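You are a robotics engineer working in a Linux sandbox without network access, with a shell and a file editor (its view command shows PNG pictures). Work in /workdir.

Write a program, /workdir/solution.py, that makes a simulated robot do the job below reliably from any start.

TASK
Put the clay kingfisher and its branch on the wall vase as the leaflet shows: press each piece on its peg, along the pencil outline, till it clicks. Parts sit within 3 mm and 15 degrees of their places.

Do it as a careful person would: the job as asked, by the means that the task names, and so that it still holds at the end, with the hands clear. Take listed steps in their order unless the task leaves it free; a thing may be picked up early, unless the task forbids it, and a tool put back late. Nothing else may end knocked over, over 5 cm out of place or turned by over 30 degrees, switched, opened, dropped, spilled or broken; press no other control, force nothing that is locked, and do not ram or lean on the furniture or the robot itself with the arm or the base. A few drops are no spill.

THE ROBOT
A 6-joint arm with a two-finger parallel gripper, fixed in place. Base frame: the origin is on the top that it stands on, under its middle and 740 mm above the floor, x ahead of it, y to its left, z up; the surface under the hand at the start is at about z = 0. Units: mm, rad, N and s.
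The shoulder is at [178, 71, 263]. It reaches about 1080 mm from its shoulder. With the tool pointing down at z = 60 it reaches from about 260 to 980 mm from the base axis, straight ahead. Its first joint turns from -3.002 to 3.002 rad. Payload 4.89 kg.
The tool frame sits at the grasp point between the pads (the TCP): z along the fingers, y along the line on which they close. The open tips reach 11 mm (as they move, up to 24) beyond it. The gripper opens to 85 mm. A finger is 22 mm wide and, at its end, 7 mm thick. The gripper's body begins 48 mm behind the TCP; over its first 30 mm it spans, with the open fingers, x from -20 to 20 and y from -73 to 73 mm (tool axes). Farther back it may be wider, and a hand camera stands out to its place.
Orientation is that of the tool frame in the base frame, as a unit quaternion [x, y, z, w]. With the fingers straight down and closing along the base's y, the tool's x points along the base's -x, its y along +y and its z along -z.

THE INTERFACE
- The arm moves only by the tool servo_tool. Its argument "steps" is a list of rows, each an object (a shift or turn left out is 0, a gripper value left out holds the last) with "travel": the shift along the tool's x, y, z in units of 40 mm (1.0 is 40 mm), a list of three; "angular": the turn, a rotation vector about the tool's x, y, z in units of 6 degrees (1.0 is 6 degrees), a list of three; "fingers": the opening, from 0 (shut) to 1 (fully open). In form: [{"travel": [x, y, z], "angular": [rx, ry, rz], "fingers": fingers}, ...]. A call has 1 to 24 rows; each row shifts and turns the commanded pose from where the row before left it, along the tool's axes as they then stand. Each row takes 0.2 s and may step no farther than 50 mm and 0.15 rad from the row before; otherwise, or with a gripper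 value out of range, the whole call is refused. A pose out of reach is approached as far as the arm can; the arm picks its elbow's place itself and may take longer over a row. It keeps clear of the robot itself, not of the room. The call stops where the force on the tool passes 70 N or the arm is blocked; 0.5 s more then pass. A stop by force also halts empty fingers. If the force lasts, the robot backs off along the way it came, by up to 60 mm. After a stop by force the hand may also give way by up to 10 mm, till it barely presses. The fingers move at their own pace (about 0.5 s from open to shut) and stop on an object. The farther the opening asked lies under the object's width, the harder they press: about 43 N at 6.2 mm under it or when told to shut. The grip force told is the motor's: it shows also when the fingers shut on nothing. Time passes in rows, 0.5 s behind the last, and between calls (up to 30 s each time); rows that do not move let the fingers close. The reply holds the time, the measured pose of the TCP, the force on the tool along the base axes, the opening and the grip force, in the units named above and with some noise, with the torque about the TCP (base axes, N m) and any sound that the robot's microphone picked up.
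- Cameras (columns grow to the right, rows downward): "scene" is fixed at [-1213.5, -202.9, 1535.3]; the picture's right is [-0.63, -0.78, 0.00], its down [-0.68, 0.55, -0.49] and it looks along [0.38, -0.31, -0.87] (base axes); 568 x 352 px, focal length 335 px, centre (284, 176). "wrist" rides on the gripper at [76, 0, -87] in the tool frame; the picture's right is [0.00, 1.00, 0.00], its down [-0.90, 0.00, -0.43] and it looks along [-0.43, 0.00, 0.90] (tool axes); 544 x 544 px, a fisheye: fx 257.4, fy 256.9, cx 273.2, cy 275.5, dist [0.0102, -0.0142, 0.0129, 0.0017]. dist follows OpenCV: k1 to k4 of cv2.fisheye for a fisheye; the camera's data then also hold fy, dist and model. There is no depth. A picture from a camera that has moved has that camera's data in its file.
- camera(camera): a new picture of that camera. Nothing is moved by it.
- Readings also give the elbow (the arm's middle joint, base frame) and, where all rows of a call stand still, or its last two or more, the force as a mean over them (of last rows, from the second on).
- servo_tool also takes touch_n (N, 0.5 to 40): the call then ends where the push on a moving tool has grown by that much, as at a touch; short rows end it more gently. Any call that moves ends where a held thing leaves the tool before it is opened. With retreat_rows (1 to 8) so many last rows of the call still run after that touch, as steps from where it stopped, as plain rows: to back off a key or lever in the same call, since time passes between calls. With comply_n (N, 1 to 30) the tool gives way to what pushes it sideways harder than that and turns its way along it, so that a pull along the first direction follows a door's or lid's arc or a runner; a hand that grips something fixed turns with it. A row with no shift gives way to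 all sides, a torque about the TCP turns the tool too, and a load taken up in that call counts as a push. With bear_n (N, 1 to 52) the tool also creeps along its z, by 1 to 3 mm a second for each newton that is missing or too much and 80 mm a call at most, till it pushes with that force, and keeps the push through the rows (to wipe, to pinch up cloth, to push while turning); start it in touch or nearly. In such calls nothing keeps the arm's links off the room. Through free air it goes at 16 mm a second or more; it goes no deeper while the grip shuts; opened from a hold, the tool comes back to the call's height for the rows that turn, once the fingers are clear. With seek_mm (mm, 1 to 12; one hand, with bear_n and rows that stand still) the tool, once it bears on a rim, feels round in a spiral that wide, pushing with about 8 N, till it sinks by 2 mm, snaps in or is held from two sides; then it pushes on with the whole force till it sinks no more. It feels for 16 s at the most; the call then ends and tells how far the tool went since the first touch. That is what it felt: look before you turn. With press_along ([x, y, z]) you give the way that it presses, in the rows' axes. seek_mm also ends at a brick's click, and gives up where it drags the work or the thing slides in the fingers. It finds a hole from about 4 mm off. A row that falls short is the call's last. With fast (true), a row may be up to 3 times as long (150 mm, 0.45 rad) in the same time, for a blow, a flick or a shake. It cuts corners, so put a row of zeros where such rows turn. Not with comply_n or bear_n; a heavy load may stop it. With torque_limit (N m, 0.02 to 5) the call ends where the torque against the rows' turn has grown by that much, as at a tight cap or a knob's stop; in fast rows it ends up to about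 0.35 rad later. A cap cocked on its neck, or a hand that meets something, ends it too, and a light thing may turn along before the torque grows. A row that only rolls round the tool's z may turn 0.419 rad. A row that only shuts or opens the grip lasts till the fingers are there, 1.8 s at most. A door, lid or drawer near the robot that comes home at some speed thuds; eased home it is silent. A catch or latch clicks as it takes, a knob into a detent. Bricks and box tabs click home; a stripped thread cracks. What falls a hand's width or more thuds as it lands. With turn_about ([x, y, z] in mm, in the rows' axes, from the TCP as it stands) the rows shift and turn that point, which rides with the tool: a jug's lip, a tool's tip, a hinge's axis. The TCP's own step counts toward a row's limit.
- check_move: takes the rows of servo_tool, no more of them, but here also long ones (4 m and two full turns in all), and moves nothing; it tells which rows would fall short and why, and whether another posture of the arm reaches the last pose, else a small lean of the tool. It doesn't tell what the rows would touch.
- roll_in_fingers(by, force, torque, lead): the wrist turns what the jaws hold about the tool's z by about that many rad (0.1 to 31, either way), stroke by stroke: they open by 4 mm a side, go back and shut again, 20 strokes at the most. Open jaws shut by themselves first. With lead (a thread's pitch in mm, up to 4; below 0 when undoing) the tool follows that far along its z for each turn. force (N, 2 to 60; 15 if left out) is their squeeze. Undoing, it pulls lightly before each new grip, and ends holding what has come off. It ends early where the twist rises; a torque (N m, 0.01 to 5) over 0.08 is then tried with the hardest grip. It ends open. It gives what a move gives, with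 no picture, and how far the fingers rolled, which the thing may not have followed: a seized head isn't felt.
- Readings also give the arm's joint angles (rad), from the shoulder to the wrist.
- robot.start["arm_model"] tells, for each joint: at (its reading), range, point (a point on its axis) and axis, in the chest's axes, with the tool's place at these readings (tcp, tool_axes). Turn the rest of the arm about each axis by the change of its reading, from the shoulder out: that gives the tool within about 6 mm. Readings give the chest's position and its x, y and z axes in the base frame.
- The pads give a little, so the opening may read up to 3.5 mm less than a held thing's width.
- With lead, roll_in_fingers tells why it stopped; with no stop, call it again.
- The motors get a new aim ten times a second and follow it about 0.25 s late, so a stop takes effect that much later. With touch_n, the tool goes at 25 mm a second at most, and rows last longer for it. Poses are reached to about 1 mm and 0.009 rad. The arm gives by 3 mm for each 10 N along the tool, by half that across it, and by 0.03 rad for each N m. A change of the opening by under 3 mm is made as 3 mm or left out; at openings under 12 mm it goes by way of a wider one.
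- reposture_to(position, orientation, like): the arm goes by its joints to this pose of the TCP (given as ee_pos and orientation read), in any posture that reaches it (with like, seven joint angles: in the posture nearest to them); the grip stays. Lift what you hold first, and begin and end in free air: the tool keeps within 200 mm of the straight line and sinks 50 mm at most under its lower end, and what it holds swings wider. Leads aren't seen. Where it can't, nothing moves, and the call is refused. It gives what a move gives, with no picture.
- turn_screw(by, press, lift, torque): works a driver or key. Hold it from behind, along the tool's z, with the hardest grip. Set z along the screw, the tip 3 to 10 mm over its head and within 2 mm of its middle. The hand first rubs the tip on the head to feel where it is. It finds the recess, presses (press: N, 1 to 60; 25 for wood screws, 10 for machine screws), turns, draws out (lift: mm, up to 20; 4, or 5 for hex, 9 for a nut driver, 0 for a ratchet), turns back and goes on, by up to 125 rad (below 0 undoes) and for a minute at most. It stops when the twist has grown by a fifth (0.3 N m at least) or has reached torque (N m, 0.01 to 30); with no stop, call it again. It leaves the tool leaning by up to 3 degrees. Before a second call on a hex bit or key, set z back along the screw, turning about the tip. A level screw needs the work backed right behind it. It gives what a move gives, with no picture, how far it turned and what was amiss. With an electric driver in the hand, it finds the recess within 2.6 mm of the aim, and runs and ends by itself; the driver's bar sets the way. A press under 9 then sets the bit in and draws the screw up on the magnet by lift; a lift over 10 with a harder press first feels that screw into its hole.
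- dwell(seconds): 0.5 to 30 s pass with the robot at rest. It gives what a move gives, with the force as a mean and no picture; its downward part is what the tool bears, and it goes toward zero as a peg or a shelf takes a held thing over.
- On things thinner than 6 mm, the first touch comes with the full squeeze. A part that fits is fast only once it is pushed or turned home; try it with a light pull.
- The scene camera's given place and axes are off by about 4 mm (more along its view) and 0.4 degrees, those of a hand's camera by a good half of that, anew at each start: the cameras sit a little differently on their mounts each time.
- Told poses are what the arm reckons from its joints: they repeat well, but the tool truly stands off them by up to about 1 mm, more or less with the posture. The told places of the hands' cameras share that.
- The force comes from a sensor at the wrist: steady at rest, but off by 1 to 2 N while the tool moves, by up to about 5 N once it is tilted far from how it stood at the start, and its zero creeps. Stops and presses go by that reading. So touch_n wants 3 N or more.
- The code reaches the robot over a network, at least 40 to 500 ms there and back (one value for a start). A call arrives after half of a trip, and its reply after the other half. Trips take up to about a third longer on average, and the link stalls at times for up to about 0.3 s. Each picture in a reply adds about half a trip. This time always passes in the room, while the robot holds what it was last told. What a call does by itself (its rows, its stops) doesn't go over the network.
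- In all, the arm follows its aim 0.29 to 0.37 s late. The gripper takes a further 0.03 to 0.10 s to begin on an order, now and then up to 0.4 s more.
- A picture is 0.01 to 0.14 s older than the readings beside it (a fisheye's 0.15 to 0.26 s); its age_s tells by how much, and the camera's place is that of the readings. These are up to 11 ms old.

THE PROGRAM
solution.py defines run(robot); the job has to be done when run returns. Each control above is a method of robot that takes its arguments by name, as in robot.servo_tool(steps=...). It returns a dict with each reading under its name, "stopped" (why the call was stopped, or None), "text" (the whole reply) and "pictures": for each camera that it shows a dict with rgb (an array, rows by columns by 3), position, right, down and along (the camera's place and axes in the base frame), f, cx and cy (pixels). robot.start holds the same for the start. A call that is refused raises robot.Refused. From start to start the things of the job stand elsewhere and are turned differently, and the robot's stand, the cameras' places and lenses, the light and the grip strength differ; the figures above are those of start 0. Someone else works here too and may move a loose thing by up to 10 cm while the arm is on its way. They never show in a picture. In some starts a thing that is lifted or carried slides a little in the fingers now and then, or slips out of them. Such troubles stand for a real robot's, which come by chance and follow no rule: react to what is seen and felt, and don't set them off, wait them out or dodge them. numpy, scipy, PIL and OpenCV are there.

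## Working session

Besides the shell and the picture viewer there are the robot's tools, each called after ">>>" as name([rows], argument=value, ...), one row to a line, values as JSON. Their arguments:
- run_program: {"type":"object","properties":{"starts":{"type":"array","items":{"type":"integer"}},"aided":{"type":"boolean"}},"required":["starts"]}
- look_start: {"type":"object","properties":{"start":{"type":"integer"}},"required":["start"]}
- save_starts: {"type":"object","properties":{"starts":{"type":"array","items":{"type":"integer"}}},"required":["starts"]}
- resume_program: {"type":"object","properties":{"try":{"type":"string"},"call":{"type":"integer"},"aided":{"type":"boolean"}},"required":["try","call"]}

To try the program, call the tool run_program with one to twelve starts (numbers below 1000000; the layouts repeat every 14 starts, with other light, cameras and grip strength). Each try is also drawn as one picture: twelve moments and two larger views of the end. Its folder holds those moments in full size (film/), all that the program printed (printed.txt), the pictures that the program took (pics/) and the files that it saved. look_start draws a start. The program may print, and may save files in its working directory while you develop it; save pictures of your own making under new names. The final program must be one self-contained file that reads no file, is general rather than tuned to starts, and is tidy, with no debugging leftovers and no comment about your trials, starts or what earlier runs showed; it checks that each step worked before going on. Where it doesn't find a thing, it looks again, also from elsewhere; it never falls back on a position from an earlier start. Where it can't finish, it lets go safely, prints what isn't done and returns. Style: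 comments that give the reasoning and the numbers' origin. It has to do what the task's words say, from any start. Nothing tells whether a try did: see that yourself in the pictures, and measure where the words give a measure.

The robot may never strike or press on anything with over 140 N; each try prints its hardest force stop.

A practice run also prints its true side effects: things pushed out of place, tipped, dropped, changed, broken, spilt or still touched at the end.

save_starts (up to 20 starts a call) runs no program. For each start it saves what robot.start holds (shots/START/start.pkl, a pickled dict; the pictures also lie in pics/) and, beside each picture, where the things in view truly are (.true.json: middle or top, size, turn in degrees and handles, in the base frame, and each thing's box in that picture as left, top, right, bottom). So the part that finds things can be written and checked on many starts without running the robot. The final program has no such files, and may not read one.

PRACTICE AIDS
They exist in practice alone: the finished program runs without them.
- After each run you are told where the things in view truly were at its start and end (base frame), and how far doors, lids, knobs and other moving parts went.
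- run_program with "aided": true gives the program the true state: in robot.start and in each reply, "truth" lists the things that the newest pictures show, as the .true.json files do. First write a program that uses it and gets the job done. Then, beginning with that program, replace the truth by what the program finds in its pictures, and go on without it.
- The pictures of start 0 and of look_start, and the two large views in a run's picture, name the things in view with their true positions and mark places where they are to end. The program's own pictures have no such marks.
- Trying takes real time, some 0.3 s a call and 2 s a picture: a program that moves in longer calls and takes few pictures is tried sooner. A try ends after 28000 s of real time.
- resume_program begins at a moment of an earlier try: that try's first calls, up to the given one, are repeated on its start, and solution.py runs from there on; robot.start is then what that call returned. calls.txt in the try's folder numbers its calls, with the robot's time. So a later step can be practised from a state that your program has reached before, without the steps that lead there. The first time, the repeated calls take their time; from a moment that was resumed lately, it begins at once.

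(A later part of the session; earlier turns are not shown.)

```bash
cd /workdir && cat src/30_camera.py src/40_edges.py
```

```text
# ---------------------------------------------------------------- the hand camera

class Picture:
    """A fisheye picture. mount is the camera's true pose in the frame that it is said to have."""

    def __init__(self, data, tool, gap, mount):
        self.rgb = data["rgb"].astype(np.float32)
        self.told = pose(data["position"], np.c_[data["right"], data["down"], data["along"]])
        self.pose = self.told @ mount
        self.focal = np.array([data["f"], data["fy"]])
        self.centre = np.array([data["cx"], data["cy"]]) - 0.5  # from pixel edges to indices
        self.distortion = np.r_[np.asarray(data["dist"])[::-1], 1]
        ahead = [box for box in hand_boxes(gap) if box[:, 2].max() > -75]  # of the lens
        self.hand = np.any([self.covered_by(apply(tool, box)) for box in ahead], 0)
        self.clear = self.unhidden(2).astype(np.float32)

    def project(self, points):
        local = (np.asarray(points, float) - self.pose[:3, 3]) @ self.pose[:3, :3]
        off_axis = norm(local[..., :2]) + 1e-9
        angle = np.arctan2(off_axis, local[..., 2])
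        bent = angle * np.polyval(self.distortion, np.minimum(angle, 1.4) ** 2)
        return self.centre + self.focal * local[..., :2] * (bent / off_axis)[..., None]

    def rays(self, pixels):
        flat = (pixels - self.centre) / self.focal
        angle = bent = norm(flat)
        for _ in range(5):
            angle = bent / np.polyval(self.distortion, angle ** 2)
        return at_height(unit(flat) * np.sin(angle)[..., None], np.cos(angle)) @ self.pose[:3, :3].T

    def on_level(self, pixels, z):
        """Where these pixels' rays meet the level z."""
        rays, eye = self.rays(pixels), self.pose[:3, 3]
        return eye + rays * ((z - eye[2]) / rays[..., 2])[..., None]

    def covered_by(self, points):
        """The pixels that a convex thing covers."""
        pixels = self.project(points)
        return filled(self.rgb.shape[:2], pixels[hull_of(pixels)])

    def unhidden(self, spare):
        """The pixels inside the lens's circle and at least so many pixels off the hand."""
        rows, columns = np.indices(self.hand.shape)
        in_circle = np.hypot(columns - self.centre[0], rows - self.centre[1]) < 1.1 * self.focal[0]
        return in_circle & ~grown(self.hand, spare)

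    @cached_property
    def edges(self):
        """Each pixel's edge as a complex number: up to 1 long, at twice its normal's angle."""
        shade = cv2.GaussianBlur(shades(self.rgb), (0, 0), 0.7)
        down, right = np.gradient(shade, axis=(0, 1))
        squares = (right + 1j * down) ** 2
        return ndimage.gaussian_filter(squares.sum(-1) / (abs(squares).sum(-1) + 0.035 ** 2), 0.7)

    def at(self, points, image=None):
        """The picture, or an image made from it, read off at an array of points in the room."""
        return read_off(self.rgb if image is None else image, self.project(points))


def read_off(image, pixels):
    return cv2.remap(image.astype(np.float32, copy=False), pixels.astype(np.float32), None,
                     cv2.INTER_LINEAR)


def grown(mask, by):
    """A mask widened by so many pixels, or narrowed if that is below zero."""
    disc = cv2.getStructuringElement(cv2.MORPH_ELLIPSE, (2 * abs(by) + 1,) * 2)
    return (cv2.dilate if by > 0 else cv2.erode)(mask.astype(np.uint8), disc) > 0


def level_grid(frame, half_x, half_y, spacing, z=0.0):
    """Points of a frame's level z; columns run along its x and rows along its y."""
    x, y = (np.arange(-int(h / spacing), int(h / spacing) + 1) * spacing for h in (half_x, half_y))
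    return apply(frame, at_height(np.stack(np.meshgrid(x, y), -1), z))


def tints(rgb):
    """Log red over green and log green over blue, which shade changes little."""
    log = np.log(rgb + 6)
    return log[..., 0] - log[..., 1], log[..., 1] - log[..., 2]


def shades(rgb):
    """Both tints and, weighted down because shadows change it most, the log brightness."""
    return np.stack([*tints(rgb), 0.4 * np.log(rgb.sum(-1) + 30)], -1)


def ramp(value, zero, one):
    return np.clip((value - zero) / (one - zero), 0, 1)


def match_outline(grid, within, without, outline, yaws):
    """The pose on the bench that gathers most of one score inside an outline and of another
    round it, and its match. Scores and match run from -1 to 1; yaws count from the grid's x."""
    step = grid[0, 1] - grid[0, 0]
    half = int(norm(outline).max() / norm(step)) + 7
    best = (None, -np.inf)
    for yaw in yaws:
        cells = apply(pose(turn=yaw * UP), at_height(outline, 0))[:, :2] / norm(step)
        inside = filled((2 * half + 1,) * 2, cells + half)
        ring = grown(inside, 5) & ~inside
        match = sum(share * cv2.filter2D(image.astype(np.float32), -1, mask / mask.sum())
                    for share, image, mask in ((0.65, within, inside), (0.35, without, ring)))
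        if match.max() > best[1]:
            where = grid.reshape(-1, 3)[match.argmax()] * [1, 1, 0]
            best = (pose(where, (np.arctan2(step[1], step[0]) + yaw) * UP), match.max())
    return best


def camera_at(target, distance, yaw, pitch=0.0):
    """The tool pose from which the camera's axis meets the target at this distance."""
    T = pointing_down(target, yaw, pitch)
    return T @ pose(-apply(CAMERA, distance * UP))


# ---------------------------------------------------------------- finding the vase

def spot_vase(picture):
    """The vase's rough pose, as the orange shape with bare bench round it, and the match."""
    grid = level_grid(pose([600, 0, 0]), 700, 1000, 4.0, FACE / 2)
    red, green = tints(picture.at(grid))
    seen = picture.at(grid, picture.unhidden(14))
    warm = ramp(red + green, 0.15, 0.35) * ramp(red, -0.02, 0.04)
    orange = ramp(red, 0.1, 0.35) * ramp(green, 0.3, 0.7)
    return match_outline(grid, seen * (warm + orange - 1), seen * (1 - 2 * warm),
                         VASE_OUTLINE, around(120))


def pencil_lines(pieces):
    """Points and normals of the outlines still in sight, but for those that run side by side."""
    lines = [(p, *along_outline(p.outline + p.seat[:2, 3], 1.5)) for p in pieces if not p.carrier]
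    points, normals = [], []
    for piece, own, outward in lines:
        others = np.vstack([line for other, line, _ in lines if other is not piece])
        alone = (norm(own[:, None] - others).min(1) > 3) & (not piece.seated)
        points.append(own[alone])
        normals.append(outward[alone])
    return at_height(np.vstack(points), FACE), at_height(np.vstack(normals), 0)


def darkness(picture):
    """How much darker each pixel is than those round it, on bare terracotta only."""
    shade = np.log(picture.rgb[..., 0] + picture.rgb[..., 1] + 12)
    bare = grown((sum(tints(picture.rgb)) > 0.45) & picture.unhidden(4), -2)
    dip = cv2.morphologyEx(cv2.GaussianBlur(shade, (0, 0), 0.6), cv2.MORPH_BLACKHAT, np.ones((5, 5)))
    dip = np.minimum(dip, 0.08)  # about a pencil line's contrast; pegs count no more than that
    return (dip - cv2.GaussianBlur(dip, (0, 0), 3)) * bare, bare


def match_lines(picture, vase, points, reach, turns):
    """The vase's pose within this reach and these turns that best lays its lines on dark pixels."""
    spacing, half = 0.5, 120
    dark = picture.at(level_grid(vase, half + reach, half + reach, spacing, FACE), darkness(picture)[0])
    best = (-np.inf, None)
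    for yaw in turns:
        drawing = np.zeros((int(2 * half / spacing) + 1,) * 2, np.float32)
        cells = np.rint((apply(pose(turn=yaw * UP), points) + half) / spacing).astype(int)
        drawing[cells[:, 1], cells[:, 0]] = 1 / len(points)
        _, value, _, cell = cv2.minMaxLoc(cv2.matchTemplate(dark, drawing, cv2.TM_CCORR))
        if value > best[0]:
            best = (value, vase @ pose([*(np.array(cell) * spacing - reach), 0], yaw * UP))
    return best[1]


def measure_lines(picture, vase, points, normals, reach):
    """Which points have a thin dark line within reach across them, and at which pixels."""
    across = np.arange(-reach - 1, reach + 1.01, 0.1)
    tangents = np.cross(UP, normals)
    strips = [apply(vase, (points + a * tangents)[:, None] + across[:, None] * normals[:, None])
              for a in (-0.6, 0, 0.6)]
    shade = np.log(np.mean([picture.at(strip)[..., :2].sum(-1) for strip in strips], 0) + 12)
    shade = ndimage.gaussian_filter1d(shade, 2.5, axis=1)
    dip = (shade[:, :-20] + shade[:, 20:]) / 2 - shade[:, 10:-10]
    index, each = dip.argmax(1), np.arange(len(points))
    depth = np.minimum(shade[each, index], shade[each, index + 20]) - shade[each, index + 10]
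    found = ((depth > 0.012) & (index > 0) & (index < dip.shape[1] - 1)
             & (picture.at(strips[1], darkness(picture)[1]).min(1) > 0.5))
    return found, picture.project(strips[1][each, index + 10])[found]


def line_errors(picture, vase, points, normals, pixels):
    seen = apply(inverse(vase), picture.on_level(pixels, vase[2, 3] + FACE))
    return ((seen - points) * normals).sum(1)


def track_vase(picture, vase, pieces, reach, turns):
    """The vase's pose from its pencil lines in one picture, and how many points agree with it."""
    points, normals = pencil_lines(pieces)
    if not len(points):
        return vase, 0
    vase = match_lines(picture, vase, points, reach, turns)
    found, pixels = measure_lines(picture, vase, points, normals, 1.2)

    def moved(x):
        return vase @ pose([x[0], x[1], 0], x[2] / 100 * UP)

    def errors(x):
        return np.r_[line_errors(picture, moved(x), points[found], normals[found], pixels), 0.1 * x]

    fit = least_squares(errors, np.zeros(3), loss="cauchy", f_scale=0.2)
    return moved(fit.x), int((abs(fit.fun[:-3]) < 0.3).sum())


def calibrate(pictures, vase, pieces):
    """The camera's mount and the vase's pose that explain the lines from all sides.

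    The mount is off by some mm, more than a peg forgives; as the hand turns, its error
    turns along while the vase stays, so the two can be told apart.
    """
    points, normals = pencil_lines(pieces)
    sightings = []
    for picture in pictures:
        apparent, _ = track_vase(picture, vase, pieces, 14, np.radians([-1, 0, 1]))
        sightings.append(measure_lines(picture, apparent, points, normals, 2.5))

    def unpack(x):
        return pose(x[:3], x[3:6] / 500), vase @ pose(x[6:9], x[9] / 100 * UP)

    def errors(x):
        mount, placed = unpack(x)
        for picture in pictures:
            picture.pose = picture.told @ mount
        return np.concatenate([line_errors(picture, placed, points[found], normals[found], pixels)
                               for picture, (found, pixels) in zip(pictures, sightings)] + [0.05 * x])

    x = np.zeros(10)
    for reach in (1.5, 0.8, 0.8):
        x = least_squares(errors, x, loss="soft_l1", f_scale=0.15, max_nfev=30).x
        spread = np.median(abs(errors(x)))
        sightings = [measure_lines(p, unpack(x)[1], points, normals, reach) for p in pictures]
    return *unpack(x), spread


# ---------------------------------------------------------------- fitting convex things to edges

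FIXED = 1e4  # a stiffness that no edges overcome


def contour(picture, points, count):
    """Points on a convex thing's silhouette, and its outward normals square to the line of sight.

    Half of them are spread by length and half by bend, so that a long thing's ends count too.
    """
    sight = points - picture.pose[:3, 3]
    ahead = unit(sight.mean(0))
    right = unit(np.cross(picture.pose[:3, 1], ahead))
    flat = sight @ np.c_[right, np.cross(ahead, right)] / (sight @ ahead)[:, None]
    ring = hull_of(1000 * flat)
    corners = points[np.r_[ring, ring[0]]]
    run_length = np.r_[0, np.cumsum(norm(np.diff(flat[np.r_[ring, ring[0]]], axis=0)))]
    s = np.linspace(0, run_length[-1], 200, endpoint=False)
    even = np.stack([np.interp(s, run_length, c) for c in corners.T], -1)
    normals = unit(np.cross(np.roll(even, -1, 0) - np.roll(even, 1, 0), even - picture.pose[:3, 3]))
    bend = ndimage.uniform_filter1d(norm(normals - np.roll(normals, 1, 0)), 15, mode="wrap")
    share = np.cumsum(bend / bend.sum() + 1 / len(s)) / 2
    chosen = np.searchsorted(share, (np.arange(count) + 0.5) / count)
    return even[chosen], normals[chosen]


def edge_offsets(picture, points, normals, reach):
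    """Which silhouette points show, how far out their edges lie, and how plain these are (0 to 1)."""
    step = norm(points.mean(0) - picture.pose[:3, 3]) / picture.focal[0] / 2  # half a pixel
    size = 2 * int(np.ceil(reach / step)) + 1
    across = (np.arange(size + 14) - size // 2 - 4) * step
    strips = picture.project(points[:, None] + across[:, None] * normals[:, None])
    rgb = ndimage.gaussian_filter(read_off(picture.rgb, strips), (0.7, 0.8, 0), mode="nearest")
    shade = shades(rgb)
    jump = norm(shade[:, 4:] - shade[:, :-4])
    jump = jump ** 2 / (jump ** 2 + 0.09 ** 2)  # grain and marbling stay well under 0.09
    # Shades tell which edges matter, but their logs are lopsided, so plain values place them.
    slope = norm(rgb[:, 2:] - rgb[:, :-2])
    before, peak, after = (slope[:, i:i + size] for i in (2, 3, 4))
    plain = jump[:, 2:2 + size] * (peak >= before) * (peak >= after)
    # Patterns and highlights make edges too, but only the rim has calm ground outside it.
    unrest = jump[:, 7:7 + size] + jump[:, 10:]
    index = (plain - 0.3 * unrest - 0.25 * (across[4:4 + size] / reach) ** 2).argmax(1)
    before, peak, after, plain = (a[np.arange(len(a)), index] for a in (before, peak, after, plain))
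    between = (after - before) / (2 * np.maximum(2 * peak - before - after, 1e-3))
    seen = read_off(picture.clear, strips[:, :size + 7]).min(1) > 0.5
    return seen, (across[index + 4] + np.clip(between, -1, 1) * step)[seen], plain[seen]


def fit_edges(pictures, points, T, reaches, stiffness=(0,) * 6, count=60):
    """The pose near T at which a convex thing's silhouettes lie on edges, and the share that do.

    stiffness holds back the shifts along and the turns about x, y and z; 1 weighs as much as
    one edge point. A seventh unknown takes up the swelling of things that are overexposed.
    """
    middle, stiffness = points.mean(0), np.r_[stiffness, 0.25 * count * len(pictures)]
    lever, moved = norm(points - middle).mean(), np.zeros(7)
    for reach in reaches:
        centre, found = apply(T, middle), []
        for picture in pictures:
            rim, normals = contour(picture, apply(T, points), count)
            seen, offsets, plain = edge_offsets(picture, rim, normals, reach)
            slopes = np.c_[normals, np.cross(rim - centre, normals) / lever, np.ones(count)]
            found.append((slopes[seen], offsets, plain))
        slopes, offsets, plain = (np.concatenate(part) for part in zip(*found))
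        change = np.zeros(7)
        for scale in (0.8, 0.4, 0.25, 0.25):
            trust = plain / (1 + ((offsets - slopes @ change) / (scale * reach)) ** 2)
            change = np.linalg.solve(slopes.T * trust @ slopes + np.diag(stiffness + 0.1),
                                     slopes.T * trust @ offsets - stiffness * moved)
        moved[:6] += change[:6]
        T = pose(centre + change[:3], change[3:6] / lever) @ shifted(T, -centre)
    agreement = plain / (1 + ((offsets - slopes @ change) / (0.35 * reach)) ** 2)
    return T, agreement.sum() / max(len(agreement), count / 3)
```

```bash
cd /workdir && cat src/50_pieces.py src/60_bench.py src/70_look.py
```

```text
# ---------------------------------------------------------------- recognising pieces

# The pieces' median tints in the hand camera.
TINTS = {"orange": (0.42, 0.85), "blue": (-0.55, -0.38), "teal": (-0.8, 0.0), "black": (0.15, 0.1),
         "brown": (0.52, 0.42), "yellow": (0.13, 1.25), "green": (-0.64, 0.8), "pink": (0.6, -0.25),
         "white": (0.01, 0.01)}


def likeness(rgb, colour):
    """From 0 to 1; glare may wash a colour out to about half, and shade deepen it as much."""
    tint, own = np.stack(tints(rgb), -1), np.array(TINTS[colour])
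    nearest = np.clip(tint @ own / (own @ own), 0.55, 1.5)[..., None] * own
    return np.exp(-(norm(tint - nearest) / (0.17 + 0.15 * norm(nearest))) ** 2)


def likely_pixels(picture, piece):
    """Pixels amid many edges of the piece's colour, each with a weight; lone lines count little."""
    patches = ndimage.minimum_filter(likeness(cv2.blur(picture.rgb, (3, 3)), piece.colour), 3)
    edges = picture.edges * ndimage.maximum_filter(patches, 7) * picture.unhidden(5)
    size = 0.55 * piece.radius * picture.focal[0] / picture.pose[2, 3]
    total, cosine, sine = (cv2.GaussianBlur(a, (0, 0), size) for a in (abs(edges), edges.real, edges.imag))
    promise = total - 0.4 * np.hypot(cosine, sine)
    peaks = (promise == ndimage.maximum_filter(promise, int(2 * size) + 1)) & (promise > 0.015)
    return list(zip(promise[peaks], np.argwhere(peaks)[:, ::-1]))


def rim_pixels(picture, piece, T):
    """Pixels on the piece's silhouette, and the factors that make edges along it real and positive."""
    rim, normals = contour(picture, apply(T, piece.points), 48)
    pixels = picture.project(rim)
    return pixels, (unit(picture.project(rim + 0.1 * normals) - pixels) @ [1, -1j]) ** 2


def match_piece(picture, piece, ground, roll, reach):
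    """Where the piece fits best near a point of the ground, if rolled so about its long axis."""
    scale = picture.focal[0] / norm(ground - picture.pose[:3, 3])
    reach = int(reach * scale)
    stride = 1 + (reach > 25)
    padded = np.pad(picture.edges * picture.clear, 200 + reach)
    windows = np.lib.stride_tricks.sliding_window_view(padded, (2 * reach + 1,) * 2)
    rolled = pose(turn=roll * np.cross(piece.across, UP)) @ pose(-piece.middle)
    centre = ground - apply(rolled, piece.points)[:, 2].min() * UP
    best = (None, -np.inf)
    for yaw in around(int(max(16, 1.2 * piece.radius * max(scale, 1)))):
        T = pose(centre, yaw * UP) @ rolled
        pixels, factors = rim_pixels(picture, piece, T)
        columns, rows = np.clip(np.rint(pixels).astype(int) + 200, 0, len(windows) - 1).T
        score = np.tensordot(factors, windows[rows, columns, ::stride, ::stride], 1).real
        if score.max() > best[1]:
            shift = np.array(np.unravel_index(score.argmax(), score.shape))[::-1] * stride - reach
            there = picture.on_level(picture.project(centre) + shift, centre[2])
            best = (shifted(T, there - centre), score.max())
    return best[0]


def presence(picture, piece, T):
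    """How plainly the piece shows at T, up to 1: in its colour, and with an edge all the way round."""
    covered = picture.covered_by(apply(T, piece.points))
    colour = likeness(picture.rgb[covered], piece.colour).sum() / max(1, covered.sum())
    pixels, factors = rim_pixels(picture, piece, T)
    edges = ndimage.map_coordinates(picture.edges * picture.clear, pixels.T[::-1], order=1)
    support = ndimage.uniform_filter1d((edges * factors).real, 9, mode="wrap")
    return (support.mean() + support.min()) / 2 * ramp(colour, 0.1, 0.5)


def spot_piece(picture, piece, ground):
    """The piece's rough pose near a point of the ground, and its presence; few lie on their sides."""
    pixel = norm(ground - picture.pose[:3, 3]) / picture.focal[0]
    fits = []
    for roll, weight in ((0, 1), (np.pi, 0.9), (np.pi / 2, 0.75), (-np.pi / 2, 0.75)):
        T = match_piece(picture, piece, ground, roll, piece.radius + 4)
        T, _ = fit_edges([picture], piece.points, T, pixel * np.array([4, 3, 2, 1.5]),
                         (0, 0, 3, 0.5, 0.5, 0))
        fits.append((T, weight * presence(picture, piece, T)))
    return max(fits, key=lambda fit: fit[1])


def hole_depth(pictures, T):
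    """How much darker a piece's underside is at the hole's place than round it, as a log ratio."""
    rings = apply(T, heading(around(16)) * np.array([1.0, 3.6])[:, None, None])
    facing = min(pictures, key=lambda p: unit(p.pose[:3, 3] - T[:3, 3]) @ T[:3, 2])
    return np.diff(np.log(np.median(facing.at(rings).sum(-1), 1) + 20))[0]


def fit_piece(pictures, piece, T):
    """The piece's pose near T, and its merit: about 0.7 if right and under 0.5 if wrong."""
    T, _ = fit_edges(pictures, piece.points, T, (6, 4, 3, 2, 1.5, 1.2))
    # Each picture is off by some 0.3 mm of its own, as much as tells a piece's ends apart.
    merit = np.mean([fit_edges([p], piece.points, T, (1.2, 0.9), (1, 1, 1, FIXED, FIXED, FIXED))[1]
                     for p in pictures])
    # Both faces cast much the same silhouette, but the wrong one floats or sinks by 3 mm.
    lowest = apply(T, piece.points)[:, 2].min()
    levels = np.array([0, BOARD_HEIGHT, FACE, FACE + THICK]) - 0.5
    merit -= 0.15 * ramp(abs(lowest - levels).min(), 0.7, 3)
    if T[2, 2] < -0.5:
        hole = 0.3 if piece.colour == "black" else ramp(hole_depth(pictures, T), 0.15, 0.55)
        merit += 0.25 * (hole - 0.5)
    return T, merit


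def measure_piece(pictures, piece, ground):
    """The piece's pose and its merit from close pictures, whichever way it lies."""
    along = np.cross(piece.across, UP)
    fits = [fit_piece(pictures, piece, match_piece(pictures[0], piece, ground, roll, 12))
            for roll in around(8)]
    best = max(fits, key=lambda fit: fit[1])
    # What is easily mistaken: its ends, its faces, and which way it leans.
    turns = [np.pi * UP] + [by * axis for by in (np.pi, 0.35, -0.35) for axis in (along, piece.across)]
    for _ in range(3):
        fits = [fit_piece(pictures, piece, best[0] @ pose(piece.middle, turn) @ pose(-piece.middle))
                for turn in turns]
        merit, best = best[1], max(fits + [best], key=lambda fit: fit[1])
        if best[1] < merit + 0.02:
            break
    return best


def laid_flat(pictures, piece, T):
    """The pose fitted again as level if it nearly is; a board or a peg lifts a rim by more."""
    if np.ptp(apply(T, at_height(piece.outline, 0))[:, 2]) > 4.5:
        return T
    centre, normal = apply(T, piece.middle), T[:3, 2] * np.sign(T[2, 2])
    T = pose(centre, turn_between(normal, UP)) @ shifted(T, -centre)
    return fit_edges(pictures, piece.points, T, (1.5, 1.2), (0, 0, 0, FIXED, FIXED, 0))[0]


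# ---------------------------------------------------------------- the bench

def rectangle(left, right, front, back):
    return np.array([(left, front), (right, front), (right, back), (left, back)], float)


ROBOT_PLATE = rectangle(-200, 152, -218, 137)  # the arm's own mounting plate, 93 mm high
BOARD = rectangle(-135, 135, -160, 160)
LEAFLET = rectangle(-210, 210, 0, 195)  # its frame is at the middle of its lower edge
LEAFLET_HEIGHT, LEAFLET_SLOPE = 265.0, 1.7


def mosaic(pictures, grid):
    """The pictures blended on a level grid, the nearest weighing most, and which cells show."""
    weights = [(p.at(grid, p.unhidden(6)) > 0.99) / norm(grid - p.pose[:3, 3]) ** 4 for p in pictures]
    total = sum(weights)
    blend = sum(w[..., None] * p.at(grid) for w, p in zip(weights, pictures))
    return blend / (total[..., None] + 1e-20), total > 0


class Bench:
    """What is known to stand on the bench."""

    def __init__(self, pieces):
        self.pieces = pieces
        self.vase = self.leaflet = self.top = None
        self.boards = []

    def map(self, pictures):
        """Find the boards, the leaflet and the bench's own edges in pictures from above."""
        half, spacing = np.array([800, 600]), 4.0
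        grid = level_grid(self.vase, *half, spacing, BOARD_HEIGHT / 2)
        rgb, seen = mosaic(pictures, grid)
        # Round the vase, the less red half of all that shows is the green bench top.
        near = shades(rgb)[seen & (norm(grid - self.vase[:3, 3]) < 450)]
        top_shade = np.median(near[near[:, 0] < np.median(near[:, 0])], 0)
        red, green, bright = np.moveaxis(shades(rgb) - top_shade, -1, 0)
        wood = ramp(red, 0.05, 0.14) * ramp(green, -0.1, -0.02)
        pale = ramp(red - green + bright, 0.2, 0.35)
        bare = 2 * (1 - np.maximum(wood, pale)) * ramp(green, -0.18, -0.1) - 1

        def cells(T, outline):
            local = apply(inverse(self.vase) @ T, at_height(outline, 0))[:, :2]
            return grown(filled(seen.shape, (local + half) / spacing), 3)

        unknown = seen & ~cells(self.vase, VASE_OUTLINE)
        slab = np.vstack([at_height(BOARD, 0), at_height(BOARD, BOARD_HEIGHT)])
        self.boards = []
        for _ in range(2):
            board, match = match_outline(grid, unknown * 2 * wood - seen, unknown * bare,
                                         BOARD, around(180)[:90])
            if match > 0.35:  # a board gets 0.6 to 0.8
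                flat = (0, 0, FIXED, FIXED, FIXED, 0)
                self.boards.append(fit_edges(pictures, slab, board, (8, 5, 3), flat, 150)[0])
                unknown &= ~cells(board, BOARD)
        patches, _ = ndimage.label(grown(grown(seen & ((bare > 0) | ~unknown), -3), 3))
        top = grid[patches == np.bincount(patches[patches > 0]).argmax()][:, :2]
        self.top = cv2.boxPoints(cv2.minAreaRect(top.astype(np.float32)))
        unknown &= cells(np.eye(4), self.top)
        self.leaflet, _ = match_outline(grid, unknown * -bare, unknown * bare,
                                        LEAFLET * [1, 0.6], np.radians(range(-12, 13)))

    def fixtures(self):
        """The relief of all but the pieces."""
        relief = Relief()

        def add(T, outline, height):
            relief.add(apply(T, at_height(outline, 0)), height)

        add(np.eye(4), ROBOT_PLATE, 95)
        if self.vase is None:
            return relief
        add(self.vase, VASE_OUTLINE, FACE)
        for board in self.boards:
            add(board, BOARD, BOARD_HEIGHT)
        # Till it is mapped, give a wide berth to the place beyond the vase's neck where it stands.
        mapped = self.leaflet is not None
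        leaflet = self.leaflet if mapped else self.vase @ pose([0, 140, 0])
        add(leaflet, LEAFLET * (1.02 if mapped else 1.3), lambda xy: np.minimum(
            LEAFLET_HEIGHT, 12 + LEAFLET_SLOPE * (xy - leaflet[:2, 3]) @ leaflet[:2, 1]))
        if mapped:  # the bench stands in a corner: walls rise at its back and at its far end
            for a, b in zip(self.top, np.roll(self.top, 1, 0)):
                out = unit((a + b) / 2 - self.top.mean(0))
                if (out @ self.vase[:2, :2]).max() > 0.7:
                    relief.add(np.array([a, b, b + 300 * out, a + 300 * out]), Relief.WALL)
        return relief

    def relief(self, without=None):
        relief = self.fixtures()
        for piece in self.pieces:
            if piece.pose is not None and piece is not without:
                points = apply(piece.pose, piece.points)
                relief.add(points[hull_of(points[:, :2])], points[:, 2].max())
        return relief

    def inset(self, point):
        """How far a point lies inside the bench's edges."""
        return cv2.pointPolygonTest(self.top, point[:2].tolist(), True)

    def leads(self, pictures, piece, ground):
        """Pictures and points of the ground where the piece might lie, the likeliest first."""
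        found = []
        for picture in pictures:
            for promise, pixel in likely_pixels(picture, piece):
                ray = picture.rays(pixel)
                path = picture.pose[:3, 3] + np.arange(0, 600, 2.0)[:, None] * ray
                point = path[(path[:, 2] - ground.under(path) < THICK / 2).argmax()]
                level = ground.under(point)
                if level in (0, BOARD_HEIGHT, FACE) and point[2] < level + THICK and self.inset(point) > 5:
                    # The vase's pegs and lines look promising too, and slanting views mislead.
                    weight = promise * ray[2] ** 4 * (0.3 if level == FACE else 1)
                    found.append((weight, picture, np.r_[point[:2], level]))
        return [lead[1:] for lead in sorted(found, key=lambda lead: -lead[0])]

    def spot(self, pictures, wanted, least):
        """Give rough poses to those wanted pieces that show at least so plainly, the plainest first."""
        ground, doubtful = self.fixtures(), []

        def free(piece, point):
            return not (any(p.covers(point) for p in self.pieces if p.pose is not None)
                        or any(norm((point - place)[:2]) < 15 for place in piece.refuted))

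        self.dbg = {}
        for piece in sorted(wanted, key=lambda p: -norm(TINTS[p.colour])):  # gaudy ones first
            leads = (lead for lead in self.leads(pictures, piece, ground) if free(piece, lead[1]))
            for picture, point in islice(leads, 10):
                T, plain = spot_piece(picture, piece, point)
                self.dbg.setdefault(piece.name, []).append((apply(T, piece.middle), plain, 0))
                doubtful.append((plain, piece, T))
                if plain > SURE and free(piece, apply(T, piece.middle)):
                    piece.pose = T
                    break
        for plain, piece, T in sorted(doubtful, key=lambda sighting: -sighting[0]):
            if plain > least and piece.pose is None and free(piece, apply(T, piece.middle)):
                piece.pose = T

SURE = 0.6

# ---------------------------------------------------------------- looking

class Eyes:
    """Takes the hand camera to where it has to look."""

    def __init__(self, arm, bench):
        self.arm, self.bench = arm, bench
        self.mount = np.eye(4)

    def picture(self):
        data = self.arm.listen(self.arm.robot.camera(camera="wrist"))["pictures"]["wrist"]
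        return Picture(data, self.arm.pose, self.arm.gap, self.mount)

    def viewpoints(self, target, distance, earlier):
        """Tool poses that show the target clear of the fingers, the best first.

        A first view should be from straight above; further ones from well apart, for depth.
        """
        here, rated = posture_of(self.arm.pose), []
        taken = [unit(picture.pose[:3, 3] - target) for picture in earlier]
        hands = [(pointing_down((0, 0, 0), yaw, pitch) @ pose(-CAMERA[:3, 3]), pitch)
                 for yaw in around(12) for pitch in (-0.25, 0, 0.25, 0.5, 0.8)]
        sights = [(UP, 0)] + [(np.sin(lean) * heading(side) + np.cos(lean) * UP, lean)
                              for lean in (0.25, 0.5, 0.7) for side in around(12)]
        for sight, lean in sights:
            line = target + np.arange(25, distance, 5.0)[:, None] * sight
            if self.arm.relief.clearance(line, 9) < 0:
                continue
            apart = min([norm(sight - other) for other in taken], default=1)
            cost = 6 * abs(lean - (0.5 if taken else 0)) + 12 * max(0, 0.5 - apart)
            for hand, pitch in hands:
                up, aside, ahead = -sight @ (hand @ CAMERA)[:3, :3]
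                T = shifted(hand, target + distance * sight)
                if 0 < up < 0.7 * ahead and abs(aside) < 0.55 * ahead and in_reach(T):
                    effort = abs(posture_of(T) - here)[3:] @ [0.5, 0.5, 0.3]
                    rated.append((cost + effort + 0.5 * abs(pitch), T))
        return [T for _, T in sorted(rated, key=lambda pair: pair[0])]

    def look_at(self, target, distance, earlier=()):
        """A picture of the target, or None if the arm can't get a view of it."""
        if self.arm.gap < OPEN - 3:
            self.arm.set_gap(OPEN)
        hand = Hand(OPEN)
        free = (T for T in self.viewpoints(target, distance, earlier)
                if hand.room(self.arm.relief, T, 20) > 15)
        for T in islice(free, 25):
            if self.arm.can_go(T):
                self.arm.travel(T, margin=30)
                return self.picture()
        return None

    def find_vase(self):
        """The vase's rough pose, confirmed by its pencil lines.

        Nothing is known of the bench yet, so the hand stays higher than the leaflet's 265 mm.
        """
        arm, pieces, high = self.arm, self.bench.pieces, 330.0
        for attempt in range(8):
            arm.travel(pointing_down([*arm.pose[:2, 3], high],
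                                     posture_of(arm.pose)[0] + np.pi + (0, 1.6, -1.6)[attempt % 3]))
            vase, match = spot_vase(self.picture())
            if match < 0.1:
                continue
            over = pointing_down([*vase[:2, 3], high], np.arctan2(vase[1, 3], vase[0, 3]) + np.pi)
            over = shifted(over, -70 * over[:3, 0])  # the camera over it, not the fingers
            if not in_reach(over):
                continue
            arm.travel(over)
            vase, match = spot_vase(self.picture())
            if match < 0.3 or norm(vase[:2, 3] - over[:2, 3]) > 220:
                continue
            close = camera_at(apply(vase, [0, -10, FACE]), 160, yaw_of(vase) - np.pi / 2, 0.4)
            arm.travel(shifted(close, (high - close[2, 3]) * UP))
            arm.travel(close)
            vase, agreeing = track_vase(self.picture(), vase, pieces, 20, np.radians(range(-6, 7)))
            if agreeing > 0.18 * len(pencil_lines(pieces)[0]):  # 0.04 if wrong, 0.6 if right
                return vase
            arm.travel(shifted(close, (high - close[2, 3]) * UP))
        raise Trouble("the vase wasn't found")

    def calibrate_on(self, vase):
        """Learn the camera's mount from views all round; returns the vase's exact pose."""
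        pictures = []
        for degrees, pitch in ((-90, 0.9), (20, 0.3), (-40, 0), (-90, -0.3), (-140, 0.5), (-200, 0.1)):
            T = camera_at(apply(vase, [0, -25, FACE]), 165, yaw_of(vase) + np.radians(degrees), pitch)
            if in_reach(T) and self.arm.can_go(T):
                self.arm.travel(T)
                pictures.append(self.picture())
        if len(pictures) < 3:
            raise Trouble("the vase can't be seen from enough sides")
        self.mount, vase, spread = calibrate(pictures, vase, self.bench.pieces)
        if spread > 0.3:  # a good fit leaves 0.1 mm
            raise Trouble("the camera couldn't be calibrated on the vase")
        return vase

    def survey(self):
        """Map the bench round the vase and note where the pieces lie."""
        bench, pictures = self.bench, []
        for x, y in ((0, -200), (-310, -200), (-310, 60), (0, 30), (290, 60), (290, -200)):
            place = apply(bench.vase, [x, y, 30])
            for share in (0, 0.2, 0.4):  # where the arm can't get, look from nearer the vase
                picture = self.look_at(place + share * (apply(bench.vase, [0, -150, 30]) - place), 260)
                if picture is not None:
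                    pictures.append(picture)
                    break
        bench.map(pictures)
        bench.spot(pictures, bench.pieces, 0.25)
        self.arm.relief = bench.relief()

    def search(self, piece):
        """Places to look for a piece: the whole bench, beginning round where it was last known."""
        places = level_grid(self.bench.vase, 600, 330, 150).reshape(-1, 3) + 25 * UP
        places = [place for place in places if self.bench.inset(place) > 20]
        here = self.bench.vase[:3, 3] if piece.last_known is None else piece.last_known
        start = here
        while places:
            here = places.pop(np.argmin(norm(places - here) + norm(places - start)))
            if self.arm.relief.under(here) < FACE + 3 * THICK:
                yield here

    def measure(self, piece):
        """Look from three sides where the piece is thought to be; tells whether it lies there."""
        bench, pictures = self.bench, []
        piece.last_known = piece.centre
        self.arm.relief = bench.relief()
        for count in range(1, 5):
            picture = self.look_at(piece.last_known, 150, pictures) or self.look_at(piece.last_known, 210, pictures)
            if picture is None:
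                break
            pictures.append(picture)
            if count == 1:  # it may have been moved since
                piece.pose = None
                bench.spot(pictures, [piece], 0.12)
                if piece.pose is None:
                    break
                if norm(piece.centre - piece.last_known) > 40:
                    return False
            if count >= 3:
                ground = piece.centre * [1, 1, 0] + apply(piece.pose, piece.points)[:, 2].min() * UP
                T, merit = measure_piece(pictures, piece, ground)
                if merit > (0.58 if count == 3 else 0.45) and max(presence(p, piece, T) for p in pictures) > 0.25:
                    piece.pose = laid_flat(pictures, piece, T)
                    return True
        piece.refuted.append(piece.last_known)
        piece.pose = None
        return False

    def locate(self, piece):
        """Find the piece and measure how it lies."""
        places = self.search(piece)
        for _ in range(12):
            while piece.pose is None:
                place = next(places, None)
                if place is None:
                    piece.refuted = []
                    raise Trouble("it wasn't found")
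                picture = self.look_at(place, 200)
                if picture is not None:
                    self.bench.spot([picture], [piece], 0.25)
            if self.measure(piece):
                piece.refuted = []
                return
        raise Trouble("it couldn't be made out")
```

```bash
cd /workdir && cat dev/log.py dev/build.sh dev/ds.py; ls runs/012_start10 | head -30; wc runs/012_start10/log.txt
```

```text
# ======== dev logging
import pickle, time, traceback
_NAMES={'body':'clay kingfisher body','head':'clay kingfisher head','tail':'clay kingfisher tail','beak':'clay kingfisher beak','eye':'clay kingfisher eye','wing':'clay kingfisher wing','twig':'short clay twig','branch':'long clay branch','yellow leaf':'yellow clay leaf','green leaf':'green clay leaf','fish':'clay fish'}
_S=dict(n=0,truth=[],tag='x',vase=None,notes=[]);_LOG=open('log.txt','w')
np.set_printoptions(suppress=True,linewidth=200,legacy='1.25')
def _log(*a): _print(*a,file=_LOG,flush=True)
_print=print
def print(*a): _log('!!',*a);_S['notes'].append(' '.join(map(str,a)))
def _picture(self):
    rep=self.arm.listen(self.arm.robot.camera(camera="wrist"));d=dict(rep["pictures"]["wrist"])
    _S['truth']=rep.get('truth') or []
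    d.update(tool=self.arm.pose,gap=self.arm.gap,mount=self.mount,truth=_S['truth'],tag=_S['tag'],vase=self.bench.vase,held=_S['job'].held)
    pickle.dump(d,open(f'{_S["n"]:03d}_{_S["tag"].replace(" ","-")}.pkl','wb'));_log('    pic',_S['n']);_S['n']+=1
    return Picture(d,self.arm.pose,self.arm.gap,self.mount)
Eyes.picture=_picture
_sv=Arm.servo
def _servo(self,rows,**o):
    r=_sv(self,rows,**o);rep=self.reply
    ex=[l for l in rep['text'].splitlines() if l.startswith(('heard','the tool went')) or 'reach' in l]
    _log('      %.1f'%rep['time_s'],len(rows),o or '',self.pose[:3,3].round(1),'F',self.force.round(0),'gap',self.gap,ex or '',(rep['stopped'] or '')[:70])
    if not r and not o: _log('      posture',posture_of(self.pose).round(2),rep.get('joint angles'))
    return r
Arm.servo=_servo
def _true(piece,near):
    L=[t for t in _S['truth'] if t['name']==_NAMES.get(piece.name,'pink clay flower')]
    return min(L,key=lambda t:norm(t['centre']-near),default=None)
def _box(piece): return np.r_[(piece.outline.max(0)+piece.outline.min(0))/2,6]
def _d(T): return f'{T[:3,3].round(1)} {np.degrees(turn_of(T)).round(0)}'
def _probe(self,piece,tag):
    if tag=='located':
        t=_true(piece,piece.centre)
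        _log('  located',piece.centre.round(1),'tilt %.0f yaw %.0f'%tuple(np.degrees([tilt_of(piece.pose),yaw_of(piece.pose)])),t and ('err',(apply(piece.pose,_box(piece))-t['centre']).round(1),t['tilt'],t['yaw']));return
    seat=self.bench.vase@piece.seat
    _log('  '+tag,self.held is not None and _d(inverse(seat)@self.arm.pose@self.held),self.arm.snapped)
    if tag=='hover': _log('  inhand',_d(self.dbg[0]),round(self.dbg[1],2),'vase',_d(self.dbg2[0]),self.dbg2[1])
    if tag!='hover': _S['how']=_S.get('how','')+tag[0]+tag[5:]
Job.probe=_probe
def _wrap(C,name):
    f=getattr(C,name)
    def g(self,*a,**k):
        if a and isinstance(a[0],Piece): _S['tag']=a[0].name+' '+name
        _log(name,a[0].name if a and isinstance(a[0],Piece) else '');r=f(self,*a,**k);return r
    setattr(C,name,g)
for _n in 'mount lay_down move_to_better_place set_on_peg press_home recover'.split(): _wrap(Job,_n)
for _n in 'find_vase survey measure locate'.split(): _wrap(Eyes,_n)
_mp=measure_piece
def measure_piece(P,piece,g):
    T,m=_mp(P,piece,g);_log('  merit %.2f'%m,[round(presence(p,piece,T),2) for p in P]);return T,m
_init=Job.__init__
def _i(self,robot): _init(self,robot);_S['job']=self
Job.__init__=_i
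_run=run
def run(robot):
    t0=time.process_time()
    try: _run(robot)
    except Exception: _log(traceback.format_exc());_print(traceback.format_exc()[-500:])
    j=_S['job'];_print('NOT SEATED',[p.name for p in j.bench.pieces if not p.seated],'t',j.arm.reply['time_s'],'cpu',round(time.process_time()-t0),'pics',_S['n'],_S['notes'][:12])
cd /workdir; cat src/*.py > dev/sol.py; cat src/*.py $@ > solution.py
import sys,glob,pickle,os
sys.path.insert(0,'/workdir/dev')
from sol import *
import sol
from cam import save,tile
RUNS={}
for d in sorted(glob.glob('/workdir/runs/01[01]_start*')):
    RUNS[int(d.split('start')[1])%14]=d
def pic_of(f,mount=None):
    d=pickle.load(open(f,'rb'))
    p=Picture(d,d['tool'],d['gap'],d['mount'] if mount is None else mount);p.truth=d['truth'];p.tag=d['tag'];p.file=f;p.data=d
    return p
def dataset(k,pat):
    d=RUNS[k] if isinstance(k,int) else k
    vase,mount=pickle.load(open(d+'/vase.pk','rb'))
    return vase,[pic_of(f,mount) for f in sorted(glob.glob(d+'/[0-9]*_'+pat+'.pkl'))]
def u8(a): return np.clip(a,0,255).astype(np.uint8)
NAMES={'body':'clay kingfisher body','head':'clay kingfisher head','tail':'clay kingfisher tail','beak':'clay kingfisher beak','eye':'clay kingfisher eye','wing':'clay kingfisher wing','twig':'short clay twig','branch':'long clay branch','yellow leaf':'yellow clay leaf','green leaf':'green clay leaf','flower':'pink clay flower','fish':'clay fish'}
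SHORT={v:k for k,v in NAMES.items()}
def closeups(k):
    """list of (short name, truth, pictures)"""
    vase,P=dataset(k,'p[01]*');out=[]
    for tag in sorted({p.tag for p in P}):
        Q=[p for p in P if p.tag==tag];w=tag.split();name=' '.join(w[1:-2]);xy=np.array(w[-2:],float)
        ts=[min([t for t in q.truth if t['name']==name],key=lambda t:norm(t['centre'][:2]-xy),default=None) for q in Q]
        if any(t is None or norm(t['centre'][:2]-xy)>3 for t in ts): continue
        out.append((SHORT[name],ts[0],Q))
    return vase,out
def kit(): return {('flower' if 'flower' in p.name else p.name):p for p in make_pieces()}
def true_pose(pc,t):
    o=pc.outline;c=np.r_[(o.max(0)+o.min(0))/2,0]
    return pose([*t['centre'][:2],t['foot_top_z'][0]],np.radians(t['yaw'])*UP)@pose(-c)
def allclose(ks=range(14)):
    for k in ks:
        vase,C=closeups(k)
        for n,t,Q in C: yield k,vase,n,t,Q
np.set_printoptions(suppress=True,linewidth=200,legacy='1.25')
def crop(p,c,half,size=260,curves=(),dots=None):
    d=unit(c-p.pose[:3,3]);r=unit(np.cross(d,UP+[1e-3,0,0]));u=np.cross(d,r)
    a=(np.arange(size)+.5)/size*2*half-half
    g=c+a[None,:,None]*r+a[:,None,None]*u
    im=u8(cv2.remap(p.rgb,p.project(g).astype(np.float32),None,cv2.INTER_CUBIC)).copy()
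    D=norm(c-p.pose[:3,3])
    for P,col in zip(curves,((255,0,0),(0,255,255),(255,255,0))):
        s=P-p.pose[:3,3];uv=(np.c_[s@r,s@u]/(s@d)[:,None]*D+half)/(2*half)*size-.5
        for q in uv: cv2.circle(im,(int(q[0]*16),int(q[1]*16)),12,col,-1,cv2.LINE_AA,4)
    return im
000_x.pkl
001_x.pkl
002_x.pkl
003_x.pkl
004_x.pkl
005_x.pkl
006_x.pkl
007_x.pkl
008_x.pkl
009_x.pkl
010_x.pkl
011_x.pkl
012_x.pkl
013_x.pkl
014_x.pkl
015_body-measure.pkl
016_body-measure.pkl
017_body-measure.pkl
018_body-move_to_better_place.pkl
019_body-move_to_better_place.pkl
020_body-measure.pkl
021_body-measure.pkl
022_body-measure.pkl
023_body-measure.pkl
024_body-set_on_peg.pkl
025_head-measure.pkl
026_head-measure.pkl
027_head-measure.pkl
028_head-measure.pkl
029_head-set_on_peg.pkl
 1010  9095 49664 runs/012_start10/log.txt
```

```bash
cd /workdir && grep -v '^      ' runs/012_start10/log.txt | grep -v '^    pic' | grep -v '^locate\|^measure' | cut -c1-150 | head -190
```

```text
find_vase 
survey 
mount body
  merit 0.83 [0.93, 0.64, 0.93]
  located [ 406.6 -457.5    5.7] tilt 0 yaw 69 ('err', array([-0.1, -0.9, -2.3]), 0, 69.0)
move_to_better_place body
lay_down body
mount body
  merit 0.87 [0.89, 0.81, 0.92]
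  located [ 387.5 -517.2    5.7] tilt 0 yaw 38 ('err', array([-0.5, -1.2, -2.3]), 0, 39.0)
set_on_peg body
  hover [ 0.1 -0.1  7.1] [ 0.  0. -0.] False
  inhand [0.4 0.3 0. ] [0. 0. 0.] 0.84 vase [-0.1  0.   0. ] [0. 0. 0.] 343
  touch [-0.1 -0.2  0.9] [ 0. -0.  0.] False
  push [-0.2 -0.2  1. ] [ 0. -0.  0.] False
press_home body
  top False False
  press36 False True
  end False True
mount head
  merit 0.83 [0.89, 0.83, 0.85]
  located [378.9  33.8  17.2] tilt 0 yaw 156 ('err', array([ 0. , -1.2, -2.8]), 0, 156.0)
set_on_peg head
  hover [0.2 0.7 7.1] [ 0. -0.  0.] False
  inhand [ 0.  -1.6  0.2] [-1. -0. -0.] 0.9 vase [-0.3  0.3  0. ] [0. 0. 0.] 129
  touch [ 0.4 -0.4  0.6] [-0. -0. -0.] False
  push [-0.2 -0.6 -0.5] [-0. -0. -0.] True
  end False True
mount tail
  merit 0.82 [0.93, 0.93, 0.9]
  located [422.9 -81.3  17.1] tilt 0 yaw 88 ('err', array([-0.6, -0.8, -0.9]), 0, 89.0)
set_on_peg tail
  hover [0.4 0.7 6.9] [-0. -0. -0.] False
  inhand [ 0.2 -0.6  0.1] [-0.  0.  1.] 0.9 vase [ 0.1 -0.3  0. ] [ 0.  0. -0.] 487
  touch [0.6 0.  0.4] [-0. -0.  0.] False
  push [ 0.2 -0.3 -0.9] [-0. -0.  0.] True
  end False True
mount beak
  merit 0.77 [0.79, 0.76, 0.71]
  located [ 342.8 -115.1   16.4] tilt 0 yaw -75 ('err', array([ 0. , -1.5, -1.6]), 0, -75.0)
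move_to_better_place beak
lay_down beak
mount beak
  merit 0.65 [0.75, 0.63, 0.68]
  located [ 364.6 -496.     4.5] tilt 0 yaw -58 ('err', array([-0.6, -0.9, -1.5]), 0, -58.0)
move_to_better_place beak
lay_down beak
mount beak
  merit 0.65 [0.75, 0.57, 0.65]
  located [ 365.4 -495.6    4.6] tilt 0 yaw -58 ('err', array([ 0.2, -0.6, -1.4]), 0, -58.0)
move_to_better_place beak
lay_down beak
mount beak
  merit 0.63 [0.74, 0.59, 0.68]
  located [ 366.  -495.4    4.9] tilt 0 yaw -59 ('err', array([-0.2, -0.4, -1.1]), 0, -58.0)
move_to_better_place beak
lay_down beak
mount beak
  merit 0.64 [0.71, 0.58, 0.68]
  located [ 365.7 -496.1    4.5] tilt 0 yaw -58 ('err', array([-0.5, -1.1, -1.5]), 0, -58.0)
move_to_better_place beak
lay_down beak
mount beak
  merit 0.66 [0.74, 0.61, 0.65]
  located [ 365.1 -495.7    4.7] tilt 0 yaw -59 ('err', array([-0. , -0.8, -1.3]), 0, -59.0)
move_to_better_place beak
lay_down beak
mount eye
  merit 0.62 [0.63, 0.46, 0.53]
  located [484.5 -16.6  16.8] tilt 0 yaw 89 ('err', array([-0.5, -0.6, -1.2]), 0, -58.0)
move_to_better_place eye
lay_down eye
mount eye
  merit 0.67 [0.77, 0.61, 0.69]
  located [ 428.2 -472.9    4.6] tilt 0 yaw 178 ('err', array([-0.8, -0.9, -1.4]), 0, -77.0)
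move_to_better_place eye
lay_down eye
mount eye
  merit 0.65 [0.69, 0.68, 0.63]
  located [ 427.9 -474.3    5.2] tilt 0 yaw -53 ('err', array([-0.1, -0.3, -0.8]), 0, 115.0)
set_on_peg eye
  hover [-0.1 -0.4  6.8] [-0.  0. -0.] False
  inhand [ 0.3 -1.1 -0.1] [ 0. -0.  0.] 0.86 vase [0.1 0.4 0. ] [ 0.  0. -0.] 570
  touch [-0.1 -0.5 -0.1] [-0.  0. -0.] False
  push [-0.3 -0.8 -1.3] [ 0. -0. -0.] True
  end False True
mount wing
  merit 0.67 [0.71, 0.73, 0.75]
  located [ 266.9 -469.2    5.4] tilt 0 yaw -135 ('err', array([ 0.4, -0.2, -0.6]), 0, -134.0)
set_on_peg wing
  hover [ 0.3 -0.1  7.2] [ 0.  0. -0.] False
  inhand [-0.3 -0.9 -0. ] [0. 0. 0.] 0.9 vase [ 0.1 -0.6  0. ] [ 0.  0. -0.] 436
  touch [-0.   0.4  4. ] [0. 0. 0.] False
  seek [-0.9 -2.9 -0.9] [0. 0. 0.] True
  end False True
mount twig
  merit 0.84 [0.85, 0.71, 0.85]
  located [ 817.4 -523.7   17.6] tilt 0 yaw 40 ('err', array([-0.2, -0.9, -0.4]), 0, 40.0)
move_to_better_place twig
lay_down twig
mount twig
  merit 0.79 [0.9, 0.9, 0.9]
  located [ 298.4 -392.3    5. ] tilt 0 yaw -66 ('err', array([ 0.2, -0.6, -1. ]), 0, -65.0)
move_to_better_place twig
lay_down twig
mount twig
  merit 0.71 [0.89, 0.89, 0.88]
  located [ 298.4 -392.     5.1] tilt 0 yaw -65 ('err', array([ 0.2, -1.3, -0.9]), 0, -65.0)
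set_on_peg twig
  hover [ 0.3 -0.2  7. ] [-0.  0. -0.] False
  inhand [-0.5 -0.3 -0. ] [-0.  0.  0.] 0.82 vase [-0.2  0.3  0. ] [ 0.  0. -0.] 247
  touch [-0.1  0.4  0.2] [ 0. -0.  0.] False
  push [ 0.1  0.3 -1.2] [ 0. -0.  0.] True
  end False True
mount branch
  merit 0.68 [0.91, 0.88, 0.86]
  located [ 525.4 -600.3    5.1] tilt 0 yaw -106 ('err', array([ 0.2, -0.4, -0.9]), 0, -106.0)
set_on_peg branch
  hover [0.1 0.1 6.7] [-0. -0.  0.] False
  inhand [-0.4 -0.3  0. ] [-0.  0.  0.] 0.78 vase [0.2 0.1 0. ] [ 0.  0. -0.] 237
  touch [0.  0.  0.8] [ 0. -0.  0.] False
  push [-0.3  0.5 -0.8] [ 0. -0.  0.] True
  end False True
mount yellow leaf
  merit 0.80 [0.79, 0.72, 0.87]
  located [ 880.  -468.3   17.4] tilt 0 yaw 112 ('err', array([-0.4, -0.2, -0.6]), 0, 113.0)
move_to_better_place yellow leaf
lay_down yellow leaf
mount yellow leaf
  merit 0.88 [0.76, 0.82, 0.84]
  located [ 362.7 -411.6    5.3] tilt 0 yaw 160 ('err', array([-0.6, -0.8, -0.7]), 0, 161.0)
set_on_peg yellow leaf
  hover [0.2 0.2 6.7] [-0. -0.  0.] False
  inhand [ 2.3 -0.7  0.2] [-0. -2. -2.] 0.73 vase [ 0.2 -0.1  0. ] [ 0.  0. -0.] 334
  touch [-0.1  0.6  1.2] [ 0.  0. -0.] False
  push [-0.7  0.8 -0.5] [ 0. -0. -0.] True
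  end False True
mount green leaf
  merit 0.86 [0.85, 0.88, 0.82]
  located [ 684.8 -545.1   17.1] tilt 0 yaw 34 ('err', array([-0.3, -1. , -0.9]), 0, 35.0)
set_on_peg green leaf
  hover [-0.   0.   7.2] [ 0. -0.  0.] False
  inhand [0.6 0.1 0. ] [-0.  0.  0.] 0.83 vase [-0.3  0.3  0. ] [0. 0. 0.] 158
  touch [-0.1  0.   0.4] [ 0. -0.  0.] False
  push [-0.4 -0.2 -0.6] [ 0.  0. -0.] True
  end False True
mount left flower
  merit 0.76 [0.94, 0.93, 0.92]
  located [ 749.9 -449.5   17.4] tilt 0 yaw 165 ('err', array([-0.7, -0.4, -0.6]), 0, 164.0)
set_on_peg left flower
  hover [-0.1  0.3  7.1] [ 0.  0. -0.] False
  inhand [ 0.3 -0.1 -0. ] [ 0.  0. -0.] 0.89 vase [-0.1 -0.6  0. ] [0. 0. 0.] 20
  touch [ 0.6 -0.5  0.7] [ 0. -0.  0.] False
  push [ 0.  -0.5 -0.6] [-0. -0.  0.] True
  end False True
mount lower flower
  merit 0.71 [0.91, 0.91, 0.91]
  located [ 686.6 -415.8   17. ] tilt 0 yaw -174 ('err', array([-0.9, -0.8, -1. ]), 0, -29.0)
move_to_better_place lower flower
lay_down lower flower
mount lower flower
  merit 0.85 [0.94, 0.94, 0.92]
  located [ 362.5 -411.1    5.8] tilt 0 yaw 44 ('err', array([-0.1, -0.7, -0.2]), 0, 117.0)
set_on_peg lower flower
  hover [-0.4  0.   6.5] [ 0.  0. -0.] False
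  inhand [-0.3  0.4 -0. ] [ 0.  0. -0.] 0.77 vase [ 0.1 -0.5  0. ] [ 0.  0. -0.] 201
  touch [-0.3  0.   0.8] [ 0.  0. -0.] False
  push [-0.4  0.  -0.3] [ 0.  0. -0.] True
  end False True
mount upper flower
  merit 0.80 [0.93, 0.91, 0.86]
  located [ 603.  -495.1   17.4] tilt 0 yaw 2 ('err', array([ 0.6, -0.1, -0.6]), 0, -69.0)
set_on_peg upper flower
  hover [-0.2 -0.4  7.2] [-0.  0.  0.] False
  inhand [ 0.8 -1.  -0. ] [ 0. -0. -0.] 0.78 vase [0.4 0.4 0. ] [ 0.  0. -0.] 87
  touch [ 0.1 -0.5  3.9] [-0. -0.  0.] False
  seek [-5.   5.1  3.8] [ 0.  1. -2.] False
!! upper flower: its hole didn't find the peg
recover upper flower
lay_down upper flower
mount upper flower
  merit 0.83 [0.94, 0.95, 0.91]
  located [ 363.1 -410.2    5.8] tilt 0 yaw -59 ('err', array([ 0.4, -0.7, -0.2]), 0, -59.0)
set_on_peg upper flower
  hover [ 0.3 -0.1  7.1] [0. 0. 0.] False
  inhand [ 0.4  0.5 -0.1] [1. 0. 0.] 0.77 vase [-3.1 -0.1  0. ] [0. 0. 1.] 92
  touch [ 0.6 -0.   3.1] [-0. -0. -0.] False
  seek [-6.4  2.5  2.9] [-1.  2. -2.] False
press_home upper flower
  top False False
```

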